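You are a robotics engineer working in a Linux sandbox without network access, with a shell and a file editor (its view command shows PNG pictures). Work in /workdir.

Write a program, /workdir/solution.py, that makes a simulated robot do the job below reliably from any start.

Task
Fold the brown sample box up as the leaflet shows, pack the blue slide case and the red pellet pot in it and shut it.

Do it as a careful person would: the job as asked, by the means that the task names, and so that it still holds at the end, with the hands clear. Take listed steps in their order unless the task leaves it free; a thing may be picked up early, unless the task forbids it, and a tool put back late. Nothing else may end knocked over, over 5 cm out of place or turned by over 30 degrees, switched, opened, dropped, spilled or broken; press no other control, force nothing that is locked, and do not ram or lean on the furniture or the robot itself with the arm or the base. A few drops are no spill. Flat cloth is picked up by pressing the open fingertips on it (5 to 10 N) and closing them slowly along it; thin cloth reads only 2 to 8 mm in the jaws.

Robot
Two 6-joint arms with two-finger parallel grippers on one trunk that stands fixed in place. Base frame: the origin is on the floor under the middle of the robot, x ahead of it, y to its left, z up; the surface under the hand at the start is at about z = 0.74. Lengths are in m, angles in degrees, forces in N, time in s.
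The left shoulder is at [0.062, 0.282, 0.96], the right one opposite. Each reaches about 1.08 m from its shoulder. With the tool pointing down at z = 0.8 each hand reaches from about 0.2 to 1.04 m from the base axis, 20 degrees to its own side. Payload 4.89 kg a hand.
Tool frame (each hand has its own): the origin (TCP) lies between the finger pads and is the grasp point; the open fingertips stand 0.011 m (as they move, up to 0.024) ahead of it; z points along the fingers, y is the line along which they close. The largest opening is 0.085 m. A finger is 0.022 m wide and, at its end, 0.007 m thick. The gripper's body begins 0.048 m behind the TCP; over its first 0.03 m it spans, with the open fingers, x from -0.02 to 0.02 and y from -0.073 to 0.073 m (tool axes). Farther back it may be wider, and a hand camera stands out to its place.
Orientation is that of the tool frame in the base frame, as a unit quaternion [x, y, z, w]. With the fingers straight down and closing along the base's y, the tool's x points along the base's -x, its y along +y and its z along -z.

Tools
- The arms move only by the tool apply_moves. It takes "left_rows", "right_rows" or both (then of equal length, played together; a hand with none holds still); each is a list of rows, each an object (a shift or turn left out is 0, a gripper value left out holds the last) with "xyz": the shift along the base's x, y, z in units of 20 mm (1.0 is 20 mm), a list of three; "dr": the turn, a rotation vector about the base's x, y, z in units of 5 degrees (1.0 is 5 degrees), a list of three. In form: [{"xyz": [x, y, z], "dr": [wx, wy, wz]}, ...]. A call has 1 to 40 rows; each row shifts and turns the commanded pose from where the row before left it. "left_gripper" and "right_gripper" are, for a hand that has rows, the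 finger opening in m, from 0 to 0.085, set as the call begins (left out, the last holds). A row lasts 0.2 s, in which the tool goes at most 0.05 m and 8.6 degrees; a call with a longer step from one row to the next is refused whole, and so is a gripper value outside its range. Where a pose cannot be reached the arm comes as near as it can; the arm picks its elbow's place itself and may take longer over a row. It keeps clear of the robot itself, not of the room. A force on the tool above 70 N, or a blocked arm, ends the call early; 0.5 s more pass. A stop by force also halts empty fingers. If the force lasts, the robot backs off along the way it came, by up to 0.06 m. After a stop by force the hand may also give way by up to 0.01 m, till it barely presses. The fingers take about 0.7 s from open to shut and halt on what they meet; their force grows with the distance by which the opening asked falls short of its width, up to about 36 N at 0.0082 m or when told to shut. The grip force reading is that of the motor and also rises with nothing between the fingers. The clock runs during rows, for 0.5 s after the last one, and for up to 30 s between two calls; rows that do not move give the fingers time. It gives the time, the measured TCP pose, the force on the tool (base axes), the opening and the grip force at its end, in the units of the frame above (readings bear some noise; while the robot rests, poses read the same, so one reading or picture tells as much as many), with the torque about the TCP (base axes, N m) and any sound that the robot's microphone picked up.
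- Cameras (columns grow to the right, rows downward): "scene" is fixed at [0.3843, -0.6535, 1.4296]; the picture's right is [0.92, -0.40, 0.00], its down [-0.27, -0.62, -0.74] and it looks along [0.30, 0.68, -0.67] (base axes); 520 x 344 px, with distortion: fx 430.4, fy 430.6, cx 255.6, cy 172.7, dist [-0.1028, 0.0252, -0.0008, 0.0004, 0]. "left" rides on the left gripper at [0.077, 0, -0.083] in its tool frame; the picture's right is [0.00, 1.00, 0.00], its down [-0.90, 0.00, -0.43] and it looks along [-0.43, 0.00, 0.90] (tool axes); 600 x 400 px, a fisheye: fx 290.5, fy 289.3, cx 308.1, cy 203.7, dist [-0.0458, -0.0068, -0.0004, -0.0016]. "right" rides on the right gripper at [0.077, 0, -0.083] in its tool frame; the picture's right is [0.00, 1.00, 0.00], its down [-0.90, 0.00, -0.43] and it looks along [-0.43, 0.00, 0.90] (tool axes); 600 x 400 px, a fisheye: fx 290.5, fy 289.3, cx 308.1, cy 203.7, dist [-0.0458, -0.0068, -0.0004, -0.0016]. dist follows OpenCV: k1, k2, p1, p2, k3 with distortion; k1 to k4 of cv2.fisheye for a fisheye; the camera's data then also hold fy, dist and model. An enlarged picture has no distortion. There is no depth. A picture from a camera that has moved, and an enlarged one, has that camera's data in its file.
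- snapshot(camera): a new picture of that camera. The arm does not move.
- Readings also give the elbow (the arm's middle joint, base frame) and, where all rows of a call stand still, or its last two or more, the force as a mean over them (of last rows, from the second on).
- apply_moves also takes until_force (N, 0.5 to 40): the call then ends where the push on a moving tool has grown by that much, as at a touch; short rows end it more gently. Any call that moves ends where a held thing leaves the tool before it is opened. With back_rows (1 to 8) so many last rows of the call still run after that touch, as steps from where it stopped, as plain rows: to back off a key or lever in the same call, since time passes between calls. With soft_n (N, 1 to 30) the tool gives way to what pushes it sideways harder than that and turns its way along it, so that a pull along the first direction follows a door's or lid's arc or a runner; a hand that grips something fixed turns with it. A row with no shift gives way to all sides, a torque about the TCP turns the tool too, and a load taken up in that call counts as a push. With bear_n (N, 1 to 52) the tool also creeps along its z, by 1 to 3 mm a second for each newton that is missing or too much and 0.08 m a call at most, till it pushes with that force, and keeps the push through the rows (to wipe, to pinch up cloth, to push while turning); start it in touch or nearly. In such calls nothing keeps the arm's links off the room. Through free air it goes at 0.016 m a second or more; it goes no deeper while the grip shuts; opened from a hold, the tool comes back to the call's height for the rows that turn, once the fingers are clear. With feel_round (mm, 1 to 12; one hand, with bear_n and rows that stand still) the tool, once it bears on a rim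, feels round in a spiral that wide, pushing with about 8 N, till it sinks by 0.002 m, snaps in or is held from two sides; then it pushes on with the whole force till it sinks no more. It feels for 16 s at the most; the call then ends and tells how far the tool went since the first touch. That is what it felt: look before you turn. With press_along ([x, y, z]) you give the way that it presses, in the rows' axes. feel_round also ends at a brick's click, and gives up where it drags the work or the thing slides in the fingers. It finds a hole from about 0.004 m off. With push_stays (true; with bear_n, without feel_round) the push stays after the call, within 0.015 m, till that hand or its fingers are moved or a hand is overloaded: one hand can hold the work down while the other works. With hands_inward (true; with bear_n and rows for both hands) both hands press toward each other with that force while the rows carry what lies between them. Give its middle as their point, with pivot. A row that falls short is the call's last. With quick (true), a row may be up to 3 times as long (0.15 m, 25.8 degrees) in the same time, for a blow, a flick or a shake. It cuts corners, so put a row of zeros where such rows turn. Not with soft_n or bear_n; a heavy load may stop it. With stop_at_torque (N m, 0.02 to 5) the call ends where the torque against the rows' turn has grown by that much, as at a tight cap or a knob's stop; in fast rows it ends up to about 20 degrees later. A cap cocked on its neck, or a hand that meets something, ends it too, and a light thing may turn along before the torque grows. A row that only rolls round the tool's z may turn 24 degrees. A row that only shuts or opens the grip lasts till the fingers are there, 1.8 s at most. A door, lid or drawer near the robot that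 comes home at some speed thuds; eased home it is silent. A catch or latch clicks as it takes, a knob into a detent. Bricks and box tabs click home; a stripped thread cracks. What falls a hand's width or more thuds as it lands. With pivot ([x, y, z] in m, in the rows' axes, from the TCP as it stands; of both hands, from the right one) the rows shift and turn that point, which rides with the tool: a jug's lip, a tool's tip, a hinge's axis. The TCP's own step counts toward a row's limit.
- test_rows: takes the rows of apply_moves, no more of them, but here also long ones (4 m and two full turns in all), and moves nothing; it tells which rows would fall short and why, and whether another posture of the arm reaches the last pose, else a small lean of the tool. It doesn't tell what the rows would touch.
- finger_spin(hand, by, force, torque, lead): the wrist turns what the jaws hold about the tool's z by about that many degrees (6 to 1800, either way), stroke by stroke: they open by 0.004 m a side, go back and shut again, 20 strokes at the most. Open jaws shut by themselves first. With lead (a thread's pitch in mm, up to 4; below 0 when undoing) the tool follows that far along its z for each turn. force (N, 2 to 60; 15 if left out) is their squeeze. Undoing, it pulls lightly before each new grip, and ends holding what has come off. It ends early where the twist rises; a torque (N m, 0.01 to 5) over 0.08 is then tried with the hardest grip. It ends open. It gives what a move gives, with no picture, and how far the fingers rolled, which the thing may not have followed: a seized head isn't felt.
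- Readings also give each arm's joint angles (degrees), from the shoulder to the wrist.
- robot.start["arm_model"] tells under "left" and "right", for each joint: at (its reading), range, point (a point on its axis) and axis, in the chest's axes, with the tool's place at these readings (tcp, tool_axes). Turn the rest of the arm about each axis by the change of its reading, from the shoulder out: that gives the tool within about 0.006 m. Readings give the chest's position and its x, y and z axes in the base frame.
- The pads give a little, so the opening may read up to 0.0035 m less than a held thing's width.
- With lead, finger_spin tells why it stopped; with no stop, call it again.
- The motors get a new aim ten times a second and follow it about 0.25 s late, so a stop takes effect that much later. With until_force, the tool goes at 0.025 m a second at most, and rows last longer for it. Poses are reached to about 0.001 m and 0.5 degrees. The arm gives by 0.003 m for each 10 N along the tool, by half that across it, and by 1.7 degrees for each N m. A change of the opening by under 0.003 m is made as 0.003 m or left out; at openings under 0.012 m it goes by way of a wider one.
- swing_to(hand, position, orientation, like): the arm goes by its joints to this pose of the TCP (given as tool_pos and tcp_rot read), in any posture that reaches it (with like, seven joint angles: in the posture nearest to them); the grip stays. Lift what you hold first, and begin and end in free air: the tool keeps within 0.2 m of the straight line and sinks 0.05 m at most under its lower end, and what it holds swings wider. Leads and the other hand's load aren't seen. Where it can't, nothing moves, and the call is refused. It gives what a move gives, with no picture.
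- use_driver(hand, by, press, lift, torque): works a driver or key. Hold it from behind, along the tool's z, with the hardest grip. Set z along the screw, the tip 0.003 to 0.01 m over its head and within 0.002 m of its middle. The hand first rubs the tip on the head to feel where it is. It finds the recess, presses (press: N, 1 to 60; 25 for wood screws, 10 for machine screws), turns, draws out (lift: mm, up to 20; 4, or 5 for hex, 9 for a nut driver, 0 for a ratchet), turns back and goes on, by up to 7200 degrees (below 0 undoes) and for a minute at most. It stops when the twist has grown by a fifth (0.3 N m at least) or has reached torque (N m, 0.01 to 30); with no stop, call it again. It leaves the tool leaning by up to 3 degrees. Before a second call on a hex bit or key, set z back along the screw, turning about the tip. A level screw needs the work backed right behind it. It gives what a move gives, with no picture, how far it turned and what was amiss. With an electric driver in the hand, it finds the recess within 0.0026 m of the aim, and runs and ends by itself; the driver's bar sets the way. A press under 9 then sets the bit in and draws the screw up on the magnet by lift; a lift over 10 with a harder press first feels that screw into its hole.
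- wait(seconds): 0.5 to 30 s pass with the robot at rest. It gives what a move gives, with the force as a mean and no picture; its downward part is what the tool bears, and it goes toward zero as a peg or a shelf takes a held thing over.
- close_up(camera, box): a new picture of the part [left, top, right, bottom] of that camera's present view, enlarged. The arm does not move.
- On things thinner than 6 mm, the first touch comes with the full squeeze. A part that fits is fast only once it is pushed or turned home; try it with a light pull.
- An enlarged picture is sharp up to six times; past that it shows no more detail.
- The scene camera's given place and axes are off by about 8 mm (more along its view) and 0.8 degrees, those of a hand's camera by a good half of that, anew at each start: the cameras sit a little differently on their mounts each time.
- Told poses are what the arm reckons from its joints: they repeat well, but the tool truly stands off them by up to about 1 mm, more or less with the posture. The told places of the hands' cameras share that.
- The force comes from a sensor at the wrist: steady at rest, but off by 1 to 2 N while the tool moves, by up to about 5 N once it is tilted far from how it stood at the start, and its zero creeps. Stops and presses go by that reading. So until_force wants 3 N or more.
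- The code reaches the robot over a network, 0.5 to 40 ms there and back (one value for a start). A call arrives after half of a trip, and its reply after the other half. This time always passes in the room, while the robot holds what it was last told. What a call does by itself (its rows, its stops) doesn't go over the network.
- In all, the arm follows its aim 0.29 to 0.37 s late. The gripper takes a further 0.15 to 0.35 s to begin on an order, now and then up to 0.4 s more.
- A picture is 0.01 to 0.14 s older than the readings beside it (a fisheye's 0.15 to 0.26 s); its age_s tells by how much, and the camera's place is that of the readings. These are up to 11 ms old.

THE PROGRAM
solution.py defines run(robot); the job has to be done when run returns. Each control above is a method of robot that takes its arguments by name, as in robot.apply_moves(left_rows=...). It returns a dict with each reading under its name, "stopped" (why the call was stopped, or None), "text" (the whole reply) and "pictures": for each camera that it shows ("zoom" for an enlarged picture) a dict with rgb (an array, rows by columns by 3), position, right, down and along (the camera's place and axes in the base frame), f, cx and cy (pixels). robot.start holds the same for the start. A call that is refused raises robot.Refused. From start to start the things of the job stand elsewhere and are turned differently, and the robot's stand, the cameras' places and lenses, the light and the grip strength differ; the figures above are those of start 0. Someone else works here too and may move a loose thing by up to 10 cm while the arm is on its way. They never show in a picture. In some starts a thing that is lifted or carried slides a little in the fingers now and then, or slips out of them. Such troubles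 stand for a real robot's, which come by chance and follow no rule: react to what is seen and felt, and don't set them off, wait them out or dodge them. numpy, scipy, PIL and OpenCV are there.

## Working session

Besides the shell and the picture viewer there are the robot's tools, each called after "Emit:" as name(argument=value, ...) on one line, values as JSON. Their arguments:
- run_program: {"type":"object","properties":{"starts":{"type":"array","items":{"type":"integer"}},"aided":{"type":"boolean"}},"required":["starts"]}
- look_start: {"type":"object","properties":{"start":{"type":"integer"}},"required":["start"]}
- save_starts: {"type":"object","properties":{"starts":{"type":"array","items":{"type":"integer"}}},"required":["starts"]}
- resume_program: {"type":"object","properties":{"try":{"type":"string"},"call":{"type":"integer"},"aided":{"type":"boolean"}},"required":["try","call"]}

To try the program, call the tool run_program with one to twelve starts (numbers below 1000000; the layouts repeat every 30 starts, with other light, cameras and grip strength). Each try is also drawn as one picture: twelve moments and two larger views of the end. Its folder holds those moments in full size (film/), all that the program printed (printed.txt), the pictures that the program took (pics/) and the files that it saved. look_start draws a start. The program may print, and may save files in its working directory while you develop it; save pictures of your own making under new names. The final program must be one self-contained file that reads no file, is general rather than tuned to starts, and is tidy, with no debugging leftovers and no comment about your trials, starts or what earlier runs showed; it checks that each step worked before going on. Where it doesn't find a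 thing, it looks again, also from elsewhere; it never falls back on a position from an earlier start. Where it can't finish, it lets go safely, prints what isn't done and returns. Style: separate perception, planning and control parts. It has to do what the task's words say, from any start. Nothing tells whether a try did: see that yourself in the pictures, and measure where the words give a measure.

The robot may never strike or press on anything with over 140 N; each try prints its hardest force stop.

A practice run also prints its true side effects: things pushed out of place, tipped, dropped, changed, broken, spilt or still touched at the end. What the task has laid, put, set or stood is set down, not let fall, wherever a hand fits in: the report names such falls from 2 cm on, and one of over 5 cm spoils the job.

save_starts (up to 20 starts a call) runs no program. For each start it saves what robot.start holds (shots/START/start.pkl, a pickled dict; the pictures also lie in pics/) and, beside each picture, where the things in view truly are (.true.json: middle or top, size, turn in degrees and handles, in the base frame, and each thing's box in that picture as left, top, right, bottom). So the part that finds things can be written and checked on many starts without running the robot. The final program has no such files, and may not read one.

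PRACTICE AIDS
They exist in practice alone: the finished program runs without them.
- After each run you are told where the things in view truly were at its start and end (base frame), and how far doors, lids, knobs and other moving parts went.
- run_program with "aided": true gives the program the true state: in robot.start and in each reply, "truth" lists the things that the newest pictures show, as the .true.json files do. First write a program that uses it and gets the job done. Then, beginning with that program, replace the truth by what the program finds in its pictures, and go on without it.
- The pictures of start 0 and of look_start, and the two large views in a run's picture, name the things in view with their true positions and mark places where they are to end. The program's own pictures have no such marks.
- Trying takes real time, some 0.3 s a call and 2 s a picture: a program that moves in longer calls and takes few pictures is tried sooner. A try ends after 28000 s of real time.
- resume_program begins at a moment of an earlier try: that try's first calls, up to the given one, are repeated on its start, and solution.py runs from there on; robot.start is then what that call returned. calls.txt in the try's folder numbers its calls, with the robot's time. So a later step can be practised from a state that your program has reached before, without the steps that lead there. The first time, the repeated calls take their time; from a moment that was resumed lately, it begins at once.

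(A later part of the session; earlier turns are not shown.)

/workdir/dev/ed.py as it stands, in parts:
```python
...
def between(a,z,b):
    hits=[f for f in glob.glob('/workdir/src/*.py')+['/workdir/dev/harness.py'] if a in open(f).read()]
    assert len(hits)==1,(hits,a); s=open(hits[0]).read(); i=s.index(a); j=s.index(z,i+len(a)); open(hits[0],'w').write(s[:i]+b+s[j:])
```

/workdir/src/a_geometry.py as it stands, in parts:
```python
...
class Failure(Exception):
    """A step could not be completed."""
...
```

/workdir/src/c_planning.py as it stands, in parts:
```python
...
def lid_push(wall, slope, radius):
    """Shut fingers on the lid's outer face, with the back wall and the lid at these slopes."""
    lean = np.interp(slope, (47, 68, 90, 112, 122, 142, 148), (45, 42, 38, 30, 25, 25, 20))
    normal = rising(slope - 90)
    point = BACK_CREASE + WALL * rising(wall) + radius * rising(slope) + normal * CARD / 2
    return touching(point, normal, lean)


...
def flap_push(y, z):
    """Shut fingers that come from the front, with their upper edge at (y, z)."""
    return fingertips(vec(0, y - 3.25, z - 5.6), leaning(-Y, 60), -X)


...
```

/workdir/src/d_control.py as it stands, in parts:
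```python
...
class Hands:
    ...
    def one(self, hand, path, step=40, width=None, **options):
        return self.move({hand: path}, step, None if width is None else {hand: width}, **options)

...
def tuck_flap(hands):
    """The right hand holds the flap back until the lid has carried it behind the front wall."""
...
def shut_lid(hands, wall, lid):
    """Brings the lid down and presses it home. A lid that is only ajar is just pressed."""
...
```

```bash
cd /workdir && cat src/b_perception.py && cat dev/x1.py && cat dev/harness.py && cat dev/build.py
```

```text
# ======================================================================================
# Perception
# ======================================================================================

CARD_TINT = vec(0.28, -0.18)                       # log(R/G), log(B/G) of the board less the table's
MAP_HEIGHT = CARD / 2                              # pictures are laid onto this level
WORK_AREA = ((150, -620), (1050, 780))             # corners of the table area that is surveyed


def rim_samples():
    """Points round every panel: panel number, place and direction, once for each way of facing."""
    parts = [along_outline(outline, 5) for _, _, _, outline in PANELS.values()]
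    index = np.concatenate([np.full(len(points), i) for i, (points, _) in enumerate(parts)])
    points, directions = (np.vstack(column) for column in zip(*parts))
    return np.tile(index, 2), np.vstack([points, points]), np.vstack([directions, -directions])


RIM_PANEL, RIM_POINT, RIM_DIRECTION = rim_samples()
PRISMS = [np.array([(x, y, z) for x, y in outline for z in (0, CARD)]) for _, _, _, outline in PANELS.values()]


def place_points(frames, panel, points):
    R, p = np.array([f.R for f in frames]), np.array([f.p for f in frames])
    return np.einsum("nij,nj->ni", R[panel], points) + p[panel]


def cast(eye, points, height=MAP_HEIGHT):
    """Where the rays from the eye through the points meet a level."""
    rays = points - eye
    return (eye + rays * (height - eye[2]) / np.minimum(rays[..., 2:], -1.0))[..., :2]


class Camera:
    """What is learnt about a hand camera: the error of its mount and its colour of the table."""

    def __init__(self):
        self.mount = np.zeros(6)
        self.table_tint = None


class Picture:
    """A hand camera's picture."""

    def __init__(self, camera, data):
        self.camera, self.data = camera, data
        self.rgb = cv2.GaussianBlur(data["rgb"].astype(np.float32), (0, 0), 0.7)
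        axes = np.array([data["right"], data["down"], data["along"]], float).T
        self.told = Pose((np.array(data["position"]) - TABLE) * 1000, Rotation.from_matrix(axes).as_matrix())

    def pose(self, mount=None):
        mount = self.camera.mount if mount is None else mount
        return self.told @ Pose(mount[:3], rotation(mount[3:]))

    def colours_at(self, points):
        """Colours at a grid of places in the table frame; black outside the picture."""
        x, y, z = np.moveaxis(self.pose().inverse().apply(points), -1, 0)
        radius = np.hypot(x, y) + 1e-9
        angle = np.arctan2(radius, z)
        scale = angle * np.polyval([*self.data["dist"][::-1], 1], angle ** 2) / radius
        u = np.where(angle < 1.0, self.data["cx"] + self.data["f"] * x * scale, -9)
        v = self.data["cy"] + self.data["fy"] * y * scale
        return cv2.remap(self.rgb, u.astype(np.float32), v.astype(np.float32), cv2.INTER_LINEAR)


def tint_of(rgb):
    return np.log((rgb[..., ::2] + 2) / (rgb[..., 1:2] + 2))


def level_grid(low, high, cell):
    x, y = np.meshgrid(*(np.arange(a, b, cell) for a, b in zip(low, high)))
    return np.dstack([x, y, np.full(x.shape, MAP_HEIGHT)])


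def learn_table_tint(picture):
    """The table has the commonest greenish tint ahead of the robot."""
    rgb = picture.colours_at(level_grid((430, -450), (780, 550), 3))
    tints = tint_of(rgb[rgb[..., 1] > 50])
    tints = tints[tints[:, 0] < 0.04]
    if len(tints) < 500:
        raise Failure("the table is not in view")
    counts, a, b = np.histogram2d(*tints.T, bins=100, range=[(-0.5, 0.5)] * 2)
    row, column = np.unravel_index(cv2.GaussianBlur(counts, (0, 0), 1.5).argmax(), counts.shape)
    near = np.linalg.norm(tints - vec(a[row], b[column]), axis=1) < 0.05
    picture.camera.table_tint = np.median(tints[near], axis=0)


class Map:
    """A picture laid onto the table and sorted by colour. Columns run along x, rows along y."""

    def __init__(self, picture, low, high, cell=1.0):
        self.picture, self.low, self.cell = picture, vec(*low), cell
        self.eye = picture.pose().p
        rgb = picture.colours_at(level_grid(low, high, cell))
        tint = tint_of(rgb) - picture.camera.table_tint
        lit = rgb.max(axis=2)
        off_line = np.abs(tint @ unit(vec(-CARD_TINT[1], CARD_TINT[0])))
        self.brown = (tint @ CARD_TINT / (CARD_TINT @ CARD_TINT)).astype(np.float32)
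        self.seen = lit > 0
        self.table = (np.abs(self.brown) < 0.3) & (off_line < 0.065) & (lit > 45)
        self.card = (self.brown > 0.65) & (off_line < 0.04 + 0.1 * self.brown) & (lit > 30)
        self.red = (tint[..., 0] > 0.33) & (tint[..., 1] > -0.1 * tint[..., 0]) & (lit > 60)
        self.blue = (tint[..., 1] > 0.2) & (tint[..., 1] - tint[..., 0] > 0.2) & (lit > 60)
        self.evidence = self.card.astype(np.float32) - self.table

    @staticmethod
    def around(picture, middle, half, cell=1.0):
        return Map(picture, np.round(middle[:2]) - half, np.round(middle[:2]) + half, cell)

    def pixels(self, places):
        return ((places - self.low) / self.cell).astype(np.float32)

    def read(self, layer, places):
        """A layer's values at a 2-D array of places."""
        u, v = np.moveaxis(self.pixels(places), -1, 0)
        return cv2.remap(layer.astype(np.float32), u, v, cv2.INTER_LINEAR)

    def silhouette(self, box):
        mask = np.zeros(self.seen.shape, np.uint8)
        for frame, prism in zip(box.panel_frames(), PRISMS):
            corners = np.round(self.pixels(cast(self.eye, frame.apply(prism))) * 8).astype(np.int32)
            cv2.fillConvexPoly(mask, cv2.convexHull(corners), 1, shift=3)
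        return mask

    def rim(self, box):
        """The model's points that lie on its silhouette: panel, point, place here, outward normal."""
        frames = box.panel_frames()
        under, over, ahead = (cast(self.eye, place_points(frames, RIM_PANEL, RIM_POINT + offset))
                              for offset in (0, CARD * Z, RIM_DIRECTION))
        normal = unit((ahead - under)[:, ::-1] * (1, -1) + 1e-9)
        upper = (((over - under) * normal).sum(axis=1) > 0)[:, None]
        place = np.where(upper, over, under)
        beyond = place[:, None] + normal[:, None] * vec(1.8, 4, 7)[:, None]
        keep = self.read(self.silhouette(box), beyond).max(axis=1) < 0.3
        keep &= np.linalg.norm(ahead - under, axis=1) > 0.4
        return RIM_PANEL[keep], (RIM_POINT + upper * CARD * Z)[keep], place[keep], normal[keep]

    def match_edges(self, box, span):
        """For the silhouette's points, the nearest change from board to table within the span."""
        panel, point, place, normal = self.rim(box)
        offsets = np.arange(-span - 4, span + 4.1, 0.5)
        line = place[:, None] + normal[:, None] * offsets[:, None]
        brown, card, table = (self.read(layer, line) for layer in (self.brown, self.card, self.table))
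        k = np.arange(8, len(offsets) - 9)
        edge = (brown[:, k] >= 0.5) & (brown[:, k + 1] < 0.5) & (card[:, k - 5] > 0.5)
        edge &= (table[:, k + 6] > 0.5) & (table[:, k + 9] > 0.5)
        found = np.flatnonzero(edge.any(axis=1))
        best = k[np.where(edge, np.abs(offsets[k]), np.inf).argmin(axis=1)][found]
        inner, outer = brown[found, best], brown[found, best + 1]
        shift = offsets[best] + 0.5 * (inner - 0.5) / (inner - outer)
        seen = np.c_[place[found] + normal[found] * shift[:, None], np.full(len(found), MAP_HEIGHT)]
        return Edges(self.picture, panel[found], point[found], normal[found], self.picture.pose().inverse().apply(seen))

    def contradictions(self, box):
        """How many of the silhouette's points have table inside them or board outside."""
        _, _, place, normal = self.rim(box)
        inside, outside = (place[:, None] + normal[:, None] * d for d in (-4, 5))
        wrong = self.read(self.table & (self.silhouette(box) > 0), inside) > 0.9
        return int((wrong | (self.read(self.card, outside) > 0.9)).sum())


@dataclass
class Edges:
    """Points of the model, each paired with a ray (camera frame) along which an edge was seen."""
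    picture: Picture
    panel: np.ndarray
    point: np.ndarray
    normal: np.ndarray
    ray: np.ndarray

    def misses(self, frames, mount=None):
        camera = self.picture.pose(mount)
        model = cast(camera.p, place_points(frames, self.panel, self.point))
        return ((model - cast(camera.p, camera.apply(self.ray))) * self.normal).sum(axis=1)


def search_box(maps, box, yaws):
    """Slides the box's silhouette, at each yaw, over maps that share one grid."""
    best_score, best = -np.inf, box
    band = np.ones((int(24 / maps[0].cell) | 1,) * 2, np.uint8)
    pad = int(330 / maps[0].cell)
    for yaw in yaws:
        middle = box.frame.apply(BLANK_MIDDLE)
        x, y, _ = middle - rotation(Z * yaw) @ BLANK_MIDDLE
        trial, score = replace(box, x=x, y=y, yaw=yaw), 0
        for view in maps:
            shape = view.silhouette(trial)
            template = 2.0 * shape - cv2.dilate(shape, band)
            left, top, width, height = cv2.boundingRect(cv2.dilate(shape, band))
            template = template[top:top + height, left:left + width].astype(np.float32)
            fit = cv2.matchTemplate(np.pad(view.evidence, pad + len(shape)), template, cv2.TM_CCORR)
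            row, column = top + len(shape), left + len(shape)
            score = score + fit[row:row + 2 * pad, column:column + 2 * pad]
        row, column = np.unravel_index(score.argmax(), score.shape)
        if score.max() > best_score:
            best_score = score.max()
            best = replace(trial, x=x + (column - pad) * maps[0].cell, y=y + (row - pad) * maps[0].cell)
    return best


def scan_crease(maps, box, name):
    """The crease's angle that covers the most board and the least table; ties go to the expected."""
    expected = box.angles.get(name, 0)

    def agreement(angle):
        covered = sum((view.evidence * view.silhouette(box.bent({name: angle}))).sum() * view.cell ** 2 for view in maps)
        return covered - 2 * abs(angle - expected)
    return box.bent({name: max(expected + np.arange(-(expected // 6) * 6, 120 - expected, 6), key=agreement)})


def refine_box(maps, box, creases, spans=(12, 6, 3, 3)):
    """Fits the pose and the named creases to the edges seen."""
    def posed(values):
        return replace(box, x=values[0], y=values[1], yaw=values[2]).bent(dict(zip(creases, values[3:])))

    def misses(values):
        frames = posed(values).panel_frames()
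        return np.concatenate([e.misses(frames) for e in edges] + [(values - start) / 10])

    values = start = vec(box.x, box.y, box.yaw, *(box.angles.get(name, 0) for name in creases))
    for span in spans:
        edges = [view.match_edges(posed(values), span) for view in maps]
        values = least_squares(misses, values, loss="cauchy", f_scale=span / 3, xtol=1e-5, ftol=1e-4).x
    return posed(values)


def support(maps, box):
    """How much of the silhouette is confirmed; 0 unless it is seen both ways and hardly contradicted."""
    normals = np.vstack([view.match_edges(box, 2).normal for view in maps])
    weakest = np.linalg.eigvalsh(normals.T @ normals)[0]
    return max(0, len(normals) - 10 * sum(view.contradictions(box) for view in maps)) * (weakest > 10)


def fit_box(pictures, box, creases, searching):
    """The best fit that can be reached from a guess, and its support."""
    if searching:
        coarse = [Map.around(picture, box.frame.apply(BLANK_MIDDLE), 440, 4) for picture in pictures]
        box = search_box(coarse, box, box.yaw + np.arange(-48, 49, 4))
    maps = [Map.around(picture, box.frame.apply(BLANK_MIDDLE), 330) for picture in pictures]
    box = refine_box(maps, box, (), (12, 6))
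    for name in creases:
        box = scan_crease(maps, box, name)
    box = refine_box(maps, box, creases, (8, 4, 3))
    return box, support(maps, box)


def locate_box(pictures, expected, creases=()):
    """The box near its expected place, with the named creases measured, or None."""
    guesses = [expected]
    if expected.can_rock:
        guesses.append(replace(expected, lid_down=not expected.lid_down))
    for searching in (False, True):
        box, score = max((fit_box(pictures, guess, creases, searching) for guess in guesses), key=lambda fit: fit[1])
        if score > 0:
            return box
    return None


def find_blank(pictures):
    """The flat blank, anywhere on the table, or None."""
    coarse = [Map(picture, *WORK_AREA, 5) for picture in pictures]
    rough = search_box(coarse, Box(540, 130, -90), np.arange(-270, 90, 6))
    maps = [Map.around(picture, rough.frame.apply(BLANK_MIDDLE), 330) for picture in pictures]
    box = refine_box(maps, rough, (), (20, 12, 8))
    edges = sum(len(view.match_edges(box, 10).panel) for view in maps)
    return box if edges > 80 else None


def calibrate(pictures, box):
    """Fits the cameras' mounts and the blank's pose to views from differently turned hands."""
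    cameras = list({id(p.camera): p.camera for p in pictures}.values())

    def misses(values):
        frames = Box(*values[:3]).panel_frames()
        mounts = values[3:].reshape(-1, 6)
        seen = [e.misses(frames, mounts[cameras.index(e.picture.camera)]) for e in edges]
        return np.concatenate(seen + [(mounts / vec(8, 8, 8, 1, 1, 1)).ravel()])

    values = np.concatenate([vec(box.x, box.y, box.yaw)] + [camera.mount for camera in cameras])
    for span in (20, 12, 6, 3, 3):
        maps = [Map.around(picture, box.frame.apply(BLANK_MIDDLE), 300) for picture in pictures]
        edges = [view.match_edges(box, span) for view in maps]
        values = least_squares(misses, values, loss="cauchy", f_scale=span / 3, x_scale="jac", ftol=1e-5).x
        box = Box(*values[:3])
        for camera, mount in zip(cameras, values[3:].reshape(-1, 6)):
            camera.mount = mount
    return box if all(support([view], box) for view in maps) else None


def find_item(picture, item, low, high):
    """Middle (x, y) and heading of the long side of the patch that has the item's colour and size."""
    view = Map(picture, low, high)
    shrink = (view.eye[2] - CARD - item.height / 2) / (view.eye[2] - MAP_HEIGHT)
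    coloured = cv2.morphologyEx(getattr(view, item.colour).astype(np.uint8), cv2.MORPH_OPEN, np.ones((3, 3)))
    count, patches = cv2.connectedComponents(cv2.dilate(coloured, np.ones((15, 15))))
    best_misfit, best = 20, None
    for patch in range(1, count):
        pixels = np.argwhere((patches == patch) & (coloured > 0))[:, ::-1]
        outline = view.eye[:2] + (pixels + view.low - view.eye[:2]) * shrink
        middle, (a, b), angle = cv2.minAreaRect(outline.astype(np.float32))
        heading = angle if a > b else angle + 90
        smear = (middle - view.eye[:2]) * item.height / view.eye[2]
        spread = np.abs(smear @ rotation(Z * heading)[:2, :2])
        misfit = np.abs(vec(max(a, b), min(a, b)) - spread - (item.length, item.width)).sum()
        if misfit < best_misfit:
            best_misfit, best = misfit, vec(*middle, heading)
    return best


class Room:
    """The table's front edge, and how far each place is from whatever else stands on the table."""
    CELL = 5.0

    def __init__(self, pictures, box):
        maps = [Map(picture, *WORK_AREA, self.CELL) for picture in pictures]
        table = np.any([view.table for view in maps], axis=0).astype(np.uint8)
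        table = cv2.morphologyEx(table, cv2.MORPH_OPEN, np.ones((2, 2)))
        x, y, _ = np.moveaxis(level_grid(*WORK_AREA, self.CELL), -1, 0)
        rows = table[(y[:, 0] > -200) & (y[:, 0] < 450)]
        self.edge = float(x[0, (rows.mean(axis=0) > 0.3).argmax()])
        free = table | cv2.dilate(maps[0].silhouette(box), np.ones((5, 5))) | (x < self.edge + 15)
        free = cv2.morphologyEx(free.astype(np.uint8), cv2.MORPH_CLOSE, np.ones((3, 3)))
        self.distance = (cv2.distanceTransform(free, cv2.DIST_L2, 5)
                         - cv2.distanceTransform(1 - free, cv2.DIST_L2, 5)) * self.CELL

    def clearance(self, points):
        """The least distance of the points (last but one axis) from an obstacle; below 0 inside one."""
        cell = np.round((points[..., :2] - WORK_AREA[0]) / self.CELL).astype(int)
        column, row = np.moveaxis(np.clip(cell, 0, np.array(self.distance.shape[::-1]) - 1), -1, 0)
        return self.distance[row, column].min(axis=-1)



def peek(hands,tag=''):
    s=hands.robot; s.truth={}; s.snapshot(camera='left'); s.snapshot(camera='right')
    print(tag,' '.join('%s %.1f'%(v,s.truth[k]['now']) for k,v in SHORT.items() if k in s.truth and v in ('BW','LID','FLAP','LW','RW','IW','FW')))
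def run_(robot):
    job,hands=setup(robot)
    job.box=Box(520,99,0,{**job.box.angles,'left wing':87,'right wing':81,'back wall':28,'flap':56})
    job.look(focus=60); hands.frame=job.box.frame
    try: shut_lid(hands,job.angle('back wall'),0)
    except Failure as f: print(f)
    peek(hands); hands.wait(10); peek(hands)
    for l in LOG: _print(l[:130])

# ---------------- development harness ----------------
import pickle, base64, time
np.set_printoptions(precision=1, suppress=True, linewidth=200)
SHORT={'left side':'LS','right side':'RS','front wall':'FW','back wall':'BW','lid':'LID','flap':'FLAP','left wing':'LW','right wing':'RW','inner wall':'IW','wall top':'WT','left back ear':'LBE','right back ear':'RBE','left front ear':'LFE','right front ear':'RFE'}
_print=print; LOG=[]; BRIEF=[]
def print(*a,**k):
    t=' '.join(str(x) for x in a); LOG.append(t)
    if t.startswith(('Gave','Trying','The ','END')): BRIEF.append('[%d] %s'%(SPY[0].n,t[:170]))
def flush():
    open('log.txt','w').write('\n'.join(LOG)+'\n'); _print('\n'.join(BRIEF))
class Spy:
    def __init__(s, robot):
        s.r=robot; s.start=robot.start; s.Refused=robot.Refused; s.n=BASE_CALL; s.truth={}; s.job=None; s.pics=[]; s.t0=time.time()
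    def __getattr__(s, name):
        def call(**k):
            r=getattr(s.r,name)(**k); s.n+=1
            if r.get('pictures'):
                for t in r.get('truth') or []: s.truth[t['name'].replace('brown sample box ','').replace('lid ','')]=t
            if r.get('stopped'): print('  [%d] stopped: %s'%(s.n,r['stopped'][:150]))
            if r.get('heard'): print('  [%d] heard %s'%(s.n,r['heard']))
            if name=='apply_moves':
                extra=[l for l in r['text'].split('\n') if not re.match(r'(left|right)[_ ](mean|tool_pos|tcp_rot|wrist_force|ft_torque|gripper|joint|elbow)|time_s|chest|heard|stopped',l)]
                if extra: print('  [%d] NOTE %s'%(s.n,' | '.join(extra)[:260]))
            return r
        return call
def angles_text(T): return ' '.join(('%s %.1f' if PEEK else '%s %.0f')%(v,T[k]['now']) for k,v in SHORT.items() if k in T and abs(T[k].get('now',0))>1.5)
def true_pose(T):
    piv={'left side':(-91.5,0),'right side':(91.5,0),'front wall':(0,-66.5),'back wall':(0,66.5)}
    b=T.get('brown sample box')
    if b is None: return None
    if b['tilt']>5:
        if 'back wall' not in T: return None
        return vec(*(np.array(T['back wall']['pivot'][:2])*1e3-rotation(Z*b['yaw'])[:2,:2]@vec(0,66.5)),b['yaw'])
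    a=np.array([(0,0)]+[v for k,v in piv.items() if k in T])@[1,1j]; w=np.array([b['centre'][:2]]+[T[k]['pivot'][:2] for k in piv if k in T])@[1e3,1e3j]
    r=((w-w.mean())*np.conj(a-a.mean())).sum()+1e-9; r/=abs(r); c=w.mean()-r*a.mean()
    return vec(c.real,c.imag,np.degrees(np.angle(r)) if len(a)>2 else b['yaw'])
def report(job,tag):
    s=job.robot; b=job.box; tp=true_pose(s.truth); e=''
    if tp is not None and b is not None: e='err %s tilt %s'%(vec(*((vec(b.x,b.y)-tp[:2])@b.frame.R[:2,:2]),wrap(b.yaw-tp[2])),s.truth['brown sample box']['tilt'])
    if b is not None: print('[%d] %s %s%s %s | %s | true %s'%(s.n,tag,vec(b.x,b.y,b.yaw),' down' if b.lid_down else '',e,' '.join('%s %.0f'%(SHORT[k],b.angles[k]) for k in job.last if k in b.angles),angles_text(s.truth)))
Job.last=()
_locate=locate_box
def locate_box(pictures,expected,*a,**k):
    r=_locate(pictures,expected,*a,**k)
    if SAVE or r is None:
        s=SPY[0]; pickle.dump(dict(pics=[({k:v for k,v in p.data.items()},p.camera.mount,p.camera.table_tint) for p in pictures],expected=(expected.x,expected.y,expected.yaw,expected.angles,expected.lid_down),args=a,truth=dict(s.truth)),open('look_%03d.pkl'%s.n,'wb'))
    if r is None: print('  [%d] box not located; true %s %s'%(SPY[0].n,true_pose(SPY[0].truth),angles_text(SPY[0].truth)))
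    return r
_look=Job.look
def look(self,expected=None,creases=(),*a,**k):
    self.robot.truth={}; self.last=list(dict.fromkeys(['back wall',*creases])); r=_look(self,expected,creases,*a,**k); report(self,'look'); return r
Job.look=look
_item=find_item
def find_item(picture,item,*a):
    r=_item(picture,item,*a); t=SPY[0].truth.get(item.name)
    print('  [%d] %s %s'%(SPY[0].n,item.name,r),*([] if t is None else ['true',np.array(t['centre'])*1e3-(0,0,740),t['yaw'],t.get('tilt')])); return r
_move=Hands.move
def move(self,paths,*a,**k):
    r=_move(self,paths,*a,**k)
    if VERBOSE:
        o=[]
        for h in HANDS:
            P=self.frame.inverse()@self.measured(h); e=P.p-self.aim(h).p
            if P.p[2]<160 and (h in paths or PEEK): o.append('%s %s e%s F%s w%.1f'%(h[0],P.p+P.R[:,2]*reach(self.width(h)),e,self.force(h),self.width(h)))
        if o and PEEK:
            s=self.robot; s.truth={}; s.snapshot(camera=PEEK); o.append('\n           '+angles_text(s.truth))
            if 'brown sample box' in s.truth: b=s.truth['brown sample box']; o.append('%s %s t%s'%(self.frame.inverse().apply((np.array(b['centre'])-TABLE)*1e3),b['yaw'],b['tilt']))
        if o: print('    [%d]'%self.robot.n,*o)
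    return r
Hands.move=move
_steps=Job.steps
def steps(self):
    def wrapped(i,name,f):
        def g():
            b=self.box; s=self.robot
            pickle.dump(dict(step=i,call=s.n,box=b and (b.x,b.y,b.yaw,b.angles,b.lid_down),cams={h:(c.mount,c.table_tint) for h,c in self.cameras.items()},room=self.room and {k:(v.astype(np.int16) if isinstance(v,np.ndarray) else v) for k,v in self.room.__dict__.items()}),open('state_%d.pkl'%i,'wb'))
            print('== %d %s (call %d, %.0f s real)'%(i,name,s.n,time.time()-s.t0)); f()
            if i==0: report(self,'found'); print('  edge',self.room.edge,'mounts',*[c.mount for c in self.cameras.values()],'spots',*[choose_spot(self.room,st) for st in (TRAY_STAGE,LID_STAGE,PACKING_STAGE)])
            if i>=LAST: raise StopIteration
        return g
    return [(n,wrapped(i,n,f)) for i,(n,f) in enumerate(_steps(self))]
Job.steps=steps
SPY=[None]
def run(robot):
    try: run_(robot)
    finally: flush()
def run_(robot):
    import zlib
    s=SPY[0]=Spy(robot)
    if 'left_tool_pos' not in s.start: s.start=s.wait(seconds=0.5)
    job=Job(s); first=0
    if STATE:
        d=pickle.loads(zlib.decompress(base64.b64decode(STATE))); first=d['step']; job.box=Box(*d['box'])
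        for h,(m,t) in d['cams'].items(): job.cameras[h].mount,job.cameras[h].table_tint=m,t
        job.room=Room.__new__(Room); job.room.__dict__.update(d['room'])
    try: job.run(first)
    except StopIteration: pass
    if LAST>20:
        s.wait(seconds=5); s.truth={}; s.snapshot(camera='left'); s.snapshot(camera='right'); print('END',angles_text(s.truth))
def setup(robot):
    import zlib
    s=SPY[0]=Spy(robot)
    if 'left_tool_pos' not in s.start: s.start=s.wait(seconds=0.5)
    job=Job(s); d=pickle.loads(zlib.decompress(base64.b64decode(STATE))); job.box=Box(*d['box'])
    for h,(m,t) in d['cams'].items(): job.cameras[h].mount,job.cameras[h].table_tint=m,t
    job.room=Room.__new__(Room); job.room.__dict__.update(d['room']); job.hands.frame=job.box.frame
    return job,job.hands
"""build.py [final] [v] [save] [last=N] [resume=RUN:STEP]"""
import sys,glob,pickle,zlib,base64
a=dict((x.split('=')+[1])[:2] for x in sys.argv[1:])
src=''.join(open(f).read() for f in sorted(glob.glob('/workdir/src/*.py')))
if 'final' not in a:
    state=''; call=0
    if 'resume' in a:
        r,k=a['resume'].split(':'); d=glob.glob(f'/workdir/runs/{r}*')[0]; raw=open(glob.glob(f'{d}/**/state_{k}.pkl',recursive=True)[0],'rb').read()
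        call=int(a.get('call',pickle.loads(raw)['call'])); state=base64.b64encode(zlib.compress(raw,9)).decode(); print(d.split('/')[-1],'call',call)
    src+='\nPEEK=%r'%a.get('peek')+'\nVERBOSE=%s; SAVE=%s; LAST=%s; BASE_CALL=%d; STATE=%r\n'%('v' in a,'save' in a,a.get('last',99),call,state)+open('/workdir/dev/harness.py').read()
if 'exp' in a: src+=open('/workdir/dev/%s.py'%a['exp']).read()
open('/workdir/solution.py','w').write(src); compile(src,'s','exec'); print(len(src.split('\n')),'lines')
```

```bash
cd /workdir && ls runs/053_start16 runs/053_start16/* | head -60 && cat runs/053_start16/log.txt | tail -80
```

```text
runs/053_start16/calls.txt
runs/053_start16/film.png
runs/053_start16/log.txt
runs/053_start16/printed.txt
runs/053_start16/solution.py

runs/053_start16:
calls.txt
film
film.png
log.txt
pics
printed.txt
solution.py

runs/053_start16/film:
00_399s.png
01_399s.png
02_421s.png
03_421s.png
04_446s.png
05_446s.png
06_475s.png
07_475s.png
08_500s.png
09_500s.png
10_514s.png
11_514s.png

runs/053_start16/pics:
284_right.json
284_right.png
286_left.json
286_left.png
287_right.json
287_right.png
302_left.json
302_left.png
303_right.json
303_right.png
305_left.json
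305_left.png
306_right.json
306_right.png
[244] look [519.8  98.9  -0.2] err [-1.  -1.5 -0. ] tilt 0 | BW 27 | true LS 89 RS 89 FW 89 BW 28 FLAP 65 LW 87 RW 81 IW 89 WT 90 LBE 82 RBE 82
    [245] l [ -1.  250.9  69.9] e[-1.  -0.8  0.9] F[ 1.2  2.1 -1. ] w0.0 r [  0.4 -56.5  68.4] e[ 0.3  0.5 -0.5] F[-1.   0.2 -0.1] w0.0
    [246] l [ -0.2 252.1  51.1] e[-0.1  0.3 -0.7] F[ 1.7  2.1 -0.7] w0.0 r [ -0.3 -57.4  55.6] e[-0.3 -0.4  0.4] F[-0.8 -0.3 -0.1] w0.0
    [247] r [ -0.1 -57.4  47.1] e[-0.  -0.3  1.1] F[-1.  -0.2  1.8] w0.0
    [248] r [ -0.3 -57.3  45.8] e[-0.2 -0.3  5.4] F[-3.1  0.1 13.6] w0.0
    [249] r [ -0.3 -57.   45.6] e[-0.2 -0.1  6.8] F[-5.9 -0.  18. ] w0.0
    [250] l [  0.2 -12.1  97.6] e[ 0.2 -0.6  0.7] F[ 1.4  2.2 -0.1] w0.0
    [251] r [  0.7 -95.5  59.9] e[ 0.7 -0.2 -0.3] F[-1.1  0.3 -0.4] w0.0
    [252] l [  0.2 -17.3  88.4] e[ 0.2 -0.3  0.5] F[1.1 1.2 0.6] w0.0
    [253] l [  0.6 -23.1  76.2] e[ 0.5 -0.3  1. ] F[0.5 1.5 0.4] w0.0
    [254] r [  0.7 -57.3  54.6] e[ 0.7 -1.  -0.6] F[-1.2 -1.8 -0.4] w0.0
  [255] stopped: stopped in row 4 (left hand): the force on the tool changed by as much as was asked; the commanded pose now lies on the row's line, as far along as th
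    [255] l [  0.3 -24.8  71.5] e[0. 0. 0.] F[1.9 2.3 0.8] w0.0
    [256] r [   0.  -133.2   89.2] e[-0.1  0.  -0.2] F[-1.4  0.5 -0.9] w0.0
the flap does not go behind the front wall
 FW 89.2 BW 90.5 LID 73.9 FLAP 64.9 LW 87.0 RW 86.7
 FW 89.3 BW 90.5 LID 73.9 FLAP 64.9 LW 87.0
```

View /workdir/runs/053_start16/film.png

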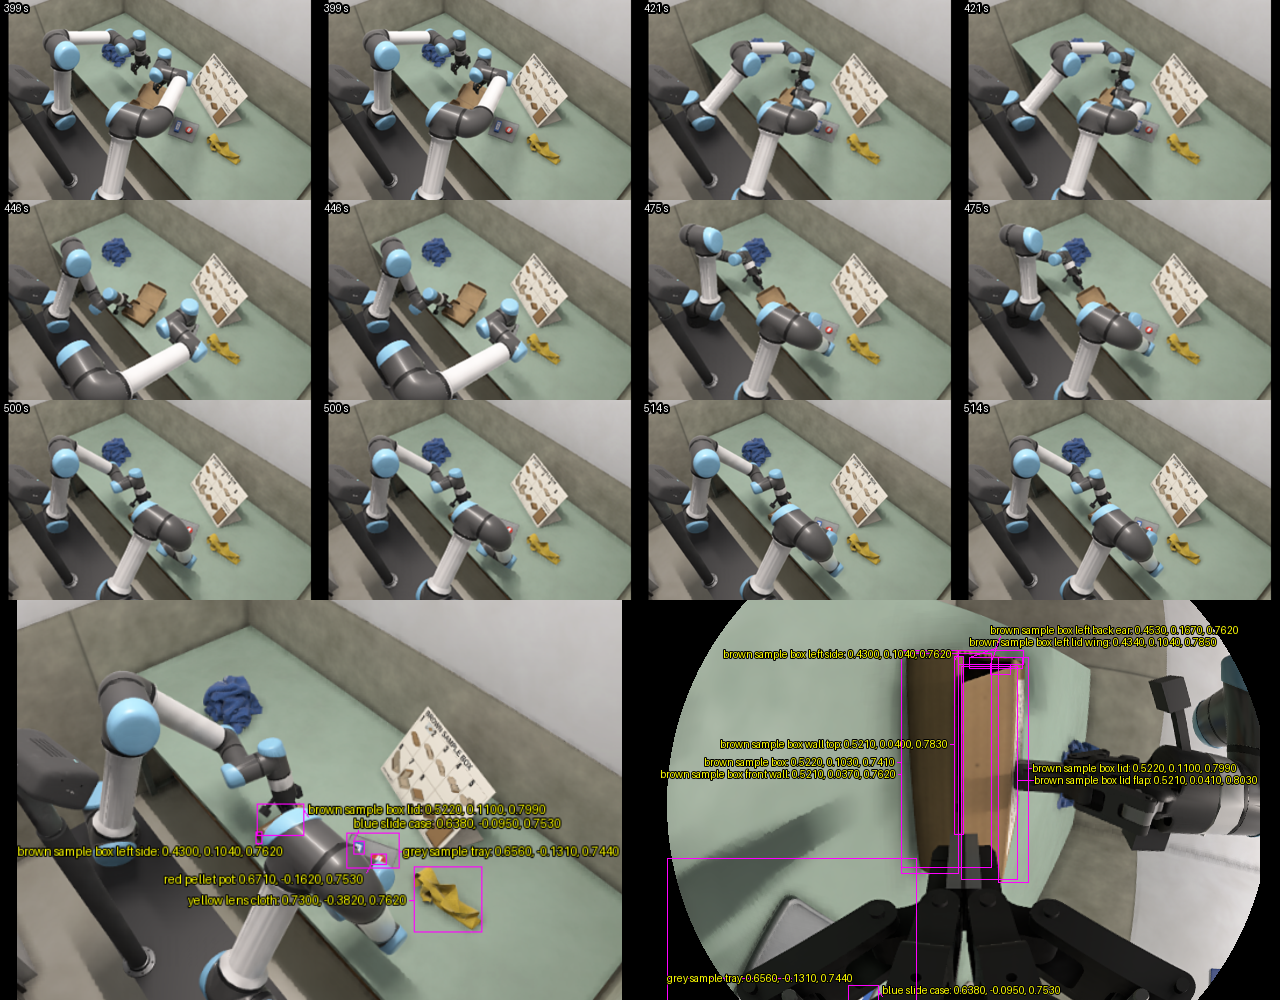

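```bash
cd /workdir && tail -40 runs/053_start16/calls.txt | cut -c1-200; grep -n "== 10" -A40 runs/048_start17/log.txt | cut -c1-200; grep -n "== 10" -A40 runs/048_start16/log.txt | cut -c1-200
```

```text
222 426.9 s apply_moves
223 428.6 s apply_moves
224 431.8 s apply_moves
225 433.0 s apply_moves
226 435.4 s apply_moves
227 435.4 s snapshot
228 435.4 s snapshot
229 441.0 s apply_moves
230 442.0 s apply_moves
231 445.6 s apply_moves
232 446.8 s apply_moves
233 449.0 s apply_moves
234 450.6 s apply_moves
235 455.4 s apply_moves
236 456.2 s apply_moves
237 458.4 s apply_moves
238 459.8 s apply_moves
239 466.2 s apply_moves
240 466.2 s snapshot
241 466.2 s snapshot
242 468.3 s apply_moves
243 468.3 s snapshot
244 468.3 s snapshot
245 474.9 s apply_moves
246 476.4 s apply_moves
247 477.6 s apply_moves
248 478.6 s apply_moves
249 479.4 s apply_moves
250 493.8 s apply_moves
251 495.8 s apply_moves
252 496.6 s apply_moves
253 497.6 s apply_moves
254 500.2 s apply_moves
255 501.7 s apply_moves
256 503.7 s apply_moves
257 503.7 s snapshot
258 503.7 s snapshot
259 514.2 s wait
260 514.2 s snapshot
261 514.2 s snapshot
271:== 10 shut the lid (call 296, 805 s real)
272-[299] look [520.8 100.2   0.4] err [ 0.  -1.2  0.2] tilt 0 | BW 31 | true LS 90 RS 89 FW 89 BW 32 FLAP 74 LW 85 RW 85 IW 89 WT 90 LFE 90 RFE 90
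273-    [300] l [ -1.1 245.5  71.9] e[-1.1  0.3  0.2] F[ 1.9  1.3 -0.4] w0.0 r [ -0.7 -65.   69.5] e[-0.7  1.   0.6] F[-1.7  0.3 -1.2] w0.0
274-    [301] r [  0.3 -65.8  54.9] e[0.2 0.2 0.8] F[-1.9  0.4 -0.9] w0.0
275-    [302] r [ -0.6 -66.8  43.8] e[-0.5 -0.8 -0.3] F[-1.8  1.3 -0.5] w0.0
276-    [303] l [  0.1  30.9 137. ] e[0.1 0.1 0.6] F[ 1.   1.7 -0.7] w0.0
277-    [304] l [  0.3 -17.3  88.3] e[ 0.4 -0.2  0.3] F[ 0.8 -0.   0.9] w0.0
278-    [305] r [  0.6 -88.7  57.6] e[ 0.6 -0.5  0.2] F[-1.7  1.7 -1.6] w0.0
279-    [306] l [  0.4 -23.   76. ] e[ 0.5 -0.2  0.7] F[1.  0.3 1.4] w0.0
280-    [307] r [  0.  -57.4  54.9] e[ 0.  -1.2 -0.5] F[-1.3 -1.3 -2. ] w0.0
281-    [308] l [  0.4 -26.3  64.8] e[ 0.4 -0.   1.3] F[1.3 2.6 3.2] w0.0
282-    [309] r [  -0.4 -114.4   74.3] e[-0.4 -1.2 -0.2] F[-2.   1.2 -1.2] w0.0
283-    [310] l [  0.4 -29.3  43.9] e[ 0.4 -0.7  0.4] F[0.9 0.2 1.5] w0.0
284-    [311] l [  0.1  -8.8 100.1] e[ 0.2 -0.7  0.2] F[ 1.1  0.9 -0.6] w0.0 r [   0.1 -166.4  104.5] e[ 0.1 -1.2  0.1] F[-2.   1.2 -1.3] w0.0
285-[314] look [521.3  99.    0.6] err [-0.3 -0.6  0.3] tilt 0 | BW 90 LID 90 | true LS 90 RS 89 FW 89 BW 90 LID 90 FLAP 90 LW 87 RW 87 IW 89 WT 90 LBE 90 RBE 90 LFE 90 RFE 90
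286-The box is folded, packed and shut.
287-END LS 90 RS 89 FW 89 BW 90 LID 90 FLAP 90 LW 87 IW 89 WT 90 LBE 90 LFE 90 RFE 90
251:== 10 shut the lid (call 276, 735 s real)
252-[279] look [520.4  98.6  -0.1] err [-0.8 -1.4 -0.1] tilt 0 | BW 27 | true LS 89 RS 89 FW 89 BW 28 FLAP 78 LW 87 RW 81 IW 89 WT 90 LFE 90 RFE 90
253-    [280] l [ -0.3 250.1  69.1] e[-0.4  0.3  0.2] F[ 1.   2.5 -1.6] w0.0 r [ -0.4 -66.2  69.2] e[-0.4 -0.2  0.3] F[-0.9  0.3  0. ] w0.0
254-    [281] l [  0.5 249.2  58.9] e[ 0.7 -0.6  0.3] F[ 1.5  2.6 -0.8] w0.0 r [ -0.1 -66.   54.1] e[-0.1  0.  -0. ] F[-0.6 -0.2 -0.1] w0.0
255-    [282] r [ -0.3 -66.1  44.3] e[-0.3 -0.1  0.2] F[-0.8 -0.  -0.3] w0.0
256-    [283] l [  0.1  31.8 135.9] e[-0.   1.  -0.4] F[ 1.   3.2 -0.1] w0.0
257-    [284] l [  0.3 -16.6  88.3] e[0.3 0.5 0.4] F[1.8 1.3 0.6] w0.0
258-    [285] r [ -0.1 -88.2  58. ] e[-0.2  0.1  0.7] F[-0.9  0.8 -0.6] w0.0
259-    [286] l [ -0.1 -22.1  75.1] e[-0.1  0.7 -0.1] F[0.7 1.7 0.8] w0.0
260-    [287] r [ -0.4 -57.3  55.9] e[-0.6 -1.   0.6] F[-0.5 -2.2 -1.4] w0.0
261-    [288] l [  0.4 -24.6  64.7] e[0.4 1.7 1.3] F[0.4 4.9 3.8] w0.0
262-    [289] r [  -0.  -114.    74.7] e[-0.2 -0.7  0.3] F[-0.9  0.5 -0.6] w0.0
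263-    [290] l [ -0.2 -28.   44.1] e[-0.2  0.6  0.7] F[0.6 0.6 1.5] w0.0
264-    [291] l [-0.1 -7.3 99.5] e[-0.2  0.7 -0.3] F[ 0.7  1.2 -0.6] w0.0 r [  -0.4 -166.   105. ] e[-0.6 -0.8  0.6] F[-1.1  0.2 -0.7] w0.0
265-  [294] box not located; true [522.   97.7   0. ] FW 89 BW 50 LID 47 FLAP 78 LW 87 RW 81 IW 89 WT 90 LBE 86 RBE 86 LFE 90 RFE 90
266-  [297] box not located; true [522.   97.7   0. ] FW 89 BW 50 LID 47 FLAP 78 LW 87 RW 81 IW 89 WT 90 LBE 86 RBE 86 LFE 90 RFE 90
267-[300] look [521.1  97.   -0.4] err [-0.7 -0.7 -0.3] tilt 0 | BW 53 LID 45 | true LS 89 FW 89 BW 50 LID 47 FLAP 78 LW 87 RW 81 IW 89 WT 90 LBE 86 RBE 86 LFE 90 RFE 90
268-    [301] r [  0.2 -66.9  68.8] e[ 0.1 -0.9 -0.1] F[-0.6  0.2 -0.4] w0.0
269-    [302] r [ -0.2 -65.2  54.1] e[-0.1  0.9  0.1] F[-0.7  0.1 -0.2] w0.0
270-    [303] r [  0.2 -66.5  43.8] e[ 0.1 -0.5 -0.3] F[-0.4  0.1 -0.1] w0.0
271-    [304] l [  1.1   2.4 125.1] e[1.  3.6 8.5] F[-0.4 14.6 18.8] w0.0
272-    [305] l [ -1.  -17.9  87.6] e[-1.1 -0.7 -0.3] F[ 1.3  1.4 -0.6] w0.0
273-    [306] r [ -0.2 -88.8  57.9] e[-0.3 -0.5  0.5] F[-1.   0.3 -0.4] w0.0
274-    [307] l [ -0.2 -23.1  75.1] e[-0.2 -0.2 -0.1] F[1.1 1.4 0. ] w0.0
275-    [308] r [ -0.  -57.1  55.5] e[-0.1 -0.8  0.1] F[-0.9 -1.4 -0.7] w0.0
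276-    [309] l [  0.1 -25.2  70.3] e[-0.   1.1  6.8] F[-0.7  8.2 16.5] w0.0
277-    [310] r [  -0.5 -113.3   74.7] e[-0.6 -0.1  0.2] F[-0.9  0.4 -0.5] w0.0
278-  [311] stopped: stopped in row 4 (left hand): the force on the tool changed by as much as was asked; the commanded pose now lies on the row's line, as far along as th
279-    [311] l [  0.5 -26.   70. ] e[0. 0. 0.] F[1.8 0.8 1.1] w0.0
280-    [312] l [ -0.2  -5.8 125.7] e[-0.7 -0.5 -0.6] F[ 1.2  0.9 -0.5] w0.0 r [  -0.9 -165.2  104.9] e[-0.5  0.4  0.2] F[-1.1 -0.  -0.5] w0.0
281-  [315] box not located; true [523.3  97.   -0.4] FW 89 BW 50 LID 47 FLAP 78 LW 87 RW 81 IW 84 WT 95 LBE 87 RBE 86 LFE 90 RFE 90
282-[318] look [522.6  96.7  -0.5] err [-0.7 -0.3 -0.1] tilt 0 | BW 44 LID 53 | true FW 89 BW 50 LID 47 FLAP 78 LW 87 RW 81 IW 84 WT 95 LBE 87 RBE 86 LFE 90 RFE 90
283-    [319] r [ -0.  -65.7  69. ] e[0.  0.3 0.1] F[-0.8  0.3 -0.3] w0.0
284-    [320] r [  0.3 -66.   53.8] e[ 0.3 -0.  -0.3] F[-0.3 -0.1 -0.1] w0.0
285-    [321] r [  0.2 -65.9  44.6] e[0.2 0.1 0.5] F[-0.8 -0.1  0.2] w0.0
286-    [322] l [  0.3 -11.2 104.7] e[ 0.3  0.8 -0.2] F[ 2.1  1.5 -0.9] w0.0
287-    [323] l [  0.4 -14.5  92.8] e[0.4 2.7 4.9] F[-1.1  7.2 12.2] w0.0
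288-    [324] r [ -0.1 -88.5  57.7] e[-0.2 -0.3  0.3] F[-1.   0.4 -0.5] w0.0
289-    [325] l [  0.6 -21.9  75.4] e[0.5 0.9 0.2] F[0.4 2.4 0.6] w0.0
290-    [326] r [ -0.4 -57.4  56.3] e[-0.5 -1.2  0.8] F[-1.7 -2.  -0.5] w0.0
291-    [327] l [  0.2 -25.   64.6] e[0.2 1.3 1.1] F[0.9 4.1 3.3] w0.0
```

```bash
cd /workdir && cat dev/ed.py && python3 - <<'E'
import sys; sys.path.insert(0,'dev'); from ed import *
between('def tuck_flap(hands):','def shut_lid(', '''def tuck_flap(hands):
    """The right hand bends the flap in and rests on the front wall until the lid has carried it behind."""
    hands.one("left", [lid_push(90, slope, 95) for slope in (157, 160)], step=10)
    hands.one("right", [flap_push(-82, 67), flap_push(-68, 64), flap_push(-50.5, 61), flap_push(-50.5, 55.5)], step=5)
    blocked = hands.one("left", [lid_push(90, 166, 95)], step=5, until_force=12)
    hands.one("right", [flap_push(-52, 60), flap_push(-70, 63), flap_push(-130, 95)], step=10)
    if blocked:
        raise Failure("the flap does not go behind the front wall")


''')
E
grep -n "def shut_lid" -B3 -A12 src/d_control.py; python3 dev/build.py v peek=right resume=048_start16:6 call=241 exp=x1
```

```text
import glob
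def sub(a,b):
    hits=[f for f in glob.glob('/workdir/src/*.py')+['/workdir/dev/harness.py'] if a in open(f).read()]
    assert len(hits)==1,(hits,a); s=open(hits[0]).read(); assert s.count(a)==1,(s.count(a),a); open(hits[0],'w').write(s.replace(a,b))
def between(a,z,b):
    hits=[f for f in glob.glob('/workdir/src/*.py')+['/workdir/dev/harness.py'] if a in open(f).read()]
    assert len(hits)==1,(hits,a); s=open(hits[0]).read(); i=s.index(a); j=s.index(z,i+len(a)); open(hits[0],'w').write(s[:i]+b+s[j:])
424-        raise Failure("the flap does not go behind the front wall")
425-
426-
427:def shut_lid(hands, wall, lid):
428-    """Brings the lid down and presses it home. A lid that is only ajar is just pressed."""
429-    if wall + lid < 160:
430-        swing_lid(hands, wall, lid)
431-        tuck_flap(hands)
432-    else:
433-        hands.travel({"left": lid_push(90, 158, 95)}, {"left": 0})
434-    blocked = hands.one("left", [lid_push(90, slope, 95) for slope in (173, 177, 180, 183)], step=4, until_force=12)
435-    if blocked and hands.aim("left").p[2] > lid_push(90, 177, 95).p[2]:
436-        raise Failure("the lid does not go home")
437-    hands.withdraw(["left"], 60)
438-
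439-
048_start16 call 241
1600 lines
```

Emit:
resume_program(try="052_start16", call=241, aided=true)

```text
start 16: the program ran to its end; ended at 515 s after 32 calls; force stops 0; side effects: sample box lid is still touched; picture: runs/054_start16/film.png
truly, at the start (base frame, m): brown sample box middle [0.541, 0.204, 0.742], turned -152.0 degrees; blue slide case middle [0.638, -0.095, 0.753], turned 30.0 degrees; brown sample box inside top [0.542, 0.203, 0.743], turned -152.0 degrees; red pellet pot middle [0.671, -0.162, 0.753], turned 16.0 degrees; brown sample box left front ear middle [0.598, 0.336, 0.742], turned to -0.0 degrees (shut 90.0, open 0.0); grey sample tray middle [0.655, -0.131, 0.744], turned 26.0 degrees; brown sample box right lid wing middle [0.532, 0.005, 0.742], turned to 0.0 degrees (shut 90.0, open 0.0); brown sample box lid flap middle [0.658, -0.013, 0.741], turned to 0.0 degrees (shut 90.0, open 0.0); brown sample box inner wall middle [0.477, 0.323, 0.742], turned to 0.0 degrees (shut 90.0, open 0.0); brown sample box left side middle [0.64, 0.257, 0.742], turned to -0.0 degrees (shut 90.0, open 0.0); brown sample box wall top middle [0.488, 0.302, 0.742], turned to 0.0 degrees (shut 90.0, open 0.0); brown sample box front wall middle [0.5, 0.281, 0.742], turned to -0.0 degrees (shut 90.0, open 0.0); brown sample box lid middle [0.621, 0.055, 0.742], turned to -0.0 degrees (shut 90.0, open 0.0); brown sample box right back ear middle [0.483, 0.075, 0.742], turned to 0.0 degrees (shut 90.0, open 0.0); brown sample box left back ear middle [0.681, 0.181, 0.742], turned to 0.0 degrees (shut 90.0, open 0.0); brown sample box back wall middle [0.582, 0.127, 0.742], turned to 0.0 degrees (shut 90.0, open 0.0)
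truly, at the end (base frame, m): brown sample box middle [0.522, 0.111, 0.741], turned 0.0 degrees; blue slide case middle [0.638, -0.095, 0.753], turned 30.0 degrees; red pellet pot middle [0.671, -0.162, 0.753], turned 16.0 degrees; brown sample box lid flap middle [0.521, 0.048, 0.802], turned to 64.9 degrees (shut 90.0, open 0.0); brown sample box lid middle [0.522, 0.117, 0.799], turned to 74.4 degrees (shut 90.0, open 0.0); brown sample box wall top middle [0.521, 0.047, 0.783], turned to 89.7 degrees (shut 90.0, open 0.0); brown sample box front wall middle [0.521, 0.044, 0.762], turned to 89.3 degrees (shut 90.0, open 0.0); brown sample box left lid wing middle [0.434, 0.111, 0.785], turned to 87.0 degrees (shut 90.0, open 0.0); brown sample box back wall middle [0.522, 0.177, 0.762], turned to 90.6 degrees (shut 90.0, open 0.0); brown sample box left side middle [0.43, 0.111, 0.762], turned to 89.0 degrees (shut 90.0, open 0.0); brown sample box left back ear middle [0.453, 0.174, 0.762], turned to 90.0 degrees (shut 90.0, open 0.0); grey sample tray middle [0.656, -0.131, 0.744], turned 26.0 degrees; yellow lens cloth middle [0.73, -0.382, 0.762], its own corners [[0.696, -0.302, 0.741], [0.686, -0.374, 0.758], [0.746, -0.515, 0.741], [0.699, -0.399, 0.768]], 18% lying open
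truly, parts that move: brown sample box left front ear turns from 90 (shut) to 0 (open) degrees: -0 at the start, -0 to -0 on the way, -0 at the end; brown sample box right lid wing turns from 90 (shut) to 0 (open) degrees: 0 at the start, 0 to 86.8 on the way, 86.8 at the end; brown sample box lid flap turns from 90 (shut) to 0 (open) degrees: 0 at the start, 0 to 85.2 on the way, 64.9 at the end; brown sample box inner wall turns from 90 (shut) to 0 (open) degrees: 0 at the start, 0 to 89.3 on the way, 89.3 at the end; brown sample box left side turns from 90 (shut) to 0 (open) degrees: -0 at the start, -0 to 89.2 on the way, 89 at the end; brown sample box wall top turns from 90 (shut) to 0 (open) degrees: 0 at the start, 0 to 89.7 on the way, 89.7 at the end; brown sample box front wall turns from 90 (shut) to 0 (open) degrees: -0 at the start, -0 to 89.3 on the way, 89.3 at the end; brown sample box lid turns from 90 (shut) to 0 (open) degrees: -0 at the start, -0 to 74.4 on the way, 74.4 at the end
[244] look [519.8  98.7  -0.2] err [-1.  -1.7 -0. ] tilt 0 | BW 27 | true LS 89.2 RS 88.9 FW 89.3 BW 27.6 FLAP 64.6 LW 87.0 RW 81.
    [246] l [  0.8 251.4  69.3] e[ 0.7 -0.3  0.3] F[ 1.5  2.2 -1.5] w0.0 r [  0.5 -56.8  68.3] e[ 0.3  0.2 -0.5] F[-0.9 -0.  -0.6]
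    [248] l [ -0.2 252.   52.3] e[-0.1  0.2  0.5] F[ 1.5  2.3 -0.7] w0.0 r [  0.  -56.9  54.8] e[ 0.   0.  -0.3] F[-1.  -0.2 -0.3]
    [250] l [ -0.1 252.   52.3] e[0.1 0.  0.1] F[ 2.1  1.9 -0.4] w0.0 r [  0.2 -56.8  46.9] e[0.2 0.2 0.9] F[-0.6  0.2  2.8] w0.0 
    [252] l [ -0.3 251.9  52.4] e[-0.1 -0.1  0.2] F[ 1.8  2.1 -0.6] w0.0 r [  0.2 -56.8  45.8] e[0.2 0.1 4.9] F[-3.  -0.4 12.8] w0
    [254] l [ -0.4 251.9  52.4] e[-0.2 -0.1  0.2] F[ 1.7  2.  -0.5] w0.0 r [  0.2 -56.8  45.4] e[0.2 0.  6.4] F[-3.5 -0.4 16.2] w0
    [256] l [  0.4 -12.3  97.4] e[ 0.4 -0.8  0.5] F[1.  1.9 0. ] w0.0 r [  0.7 -56.9  45.4] e[ 0.6 -0.1  6.4] F[-1.9  0.1 15.8] w0
    [258] l [  0.9 -12.3  97.5] e[ 0.9 -0.7  0.6] F[2.  1.6 0.3] w0.0 r [  0.1 -94.9  60.5] e[0.1 0.4 0.2] F[-1.4  0.3 -0.8] w0.0 
    [260] l [  0.2 -17.5  88.3] e[ 0.2 -0.4  0.4] F[1.1 1.4 0.8] w0.0 r [  0.1 -95.   60.2] e[ 0.1  0.3 -0.1] F[-1.   0.3 -0.8] w0
    [262] l [  0.2 -22.3  76.7] e[ 0.2 -0.   0. ] F[1.  1.4 0.1] w0.0 r [  0.1 -94.9  60.3] e[0.1 0.4 0. ] F[-1.2  0.3 -0.6] w0.0 
    [264] l [  0.1 -22.5  76.5] e[ 0.1 -0.2 -0.2] F[ 0.9  1.4 -0.8] w0.0 r [  0.2 -54.   49.6] e[ 0.2 -0.2 -0.2] F[-0.9 -0.5  0.5]
  [265] stopped: stopped in row 2 (left hand): the force on the tool changed by as much as was asked; the commanded pose now lies 
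    [266] l [  0.8 -24.2  72.1] e[0. 0. 0.] F[1.6 1.5 0.8] w0.0 r [  0.1 -54.1  49.5] e[0. 0. 0.] F[-1.5 -0.8  0.5] w0.0 
        
    [268] l [  0.7 -24.3  72. ] e[-0.1 -0.1 -0.1] F[ 1.2  1.3 -0.3] w0.0 r [   0.6 -133.7   89.2] e[ 0.6 -0.4 -0.1] F[-1.   0.4 -0
the flap does not go behind the front wall
 FW 89.2 BW 90.6 LID 74.4 FLAP 64.9 LW 87.0
 FW 89.3 BW 90.6 LID 74.4 FLAP 64.9 LW 87.0
```

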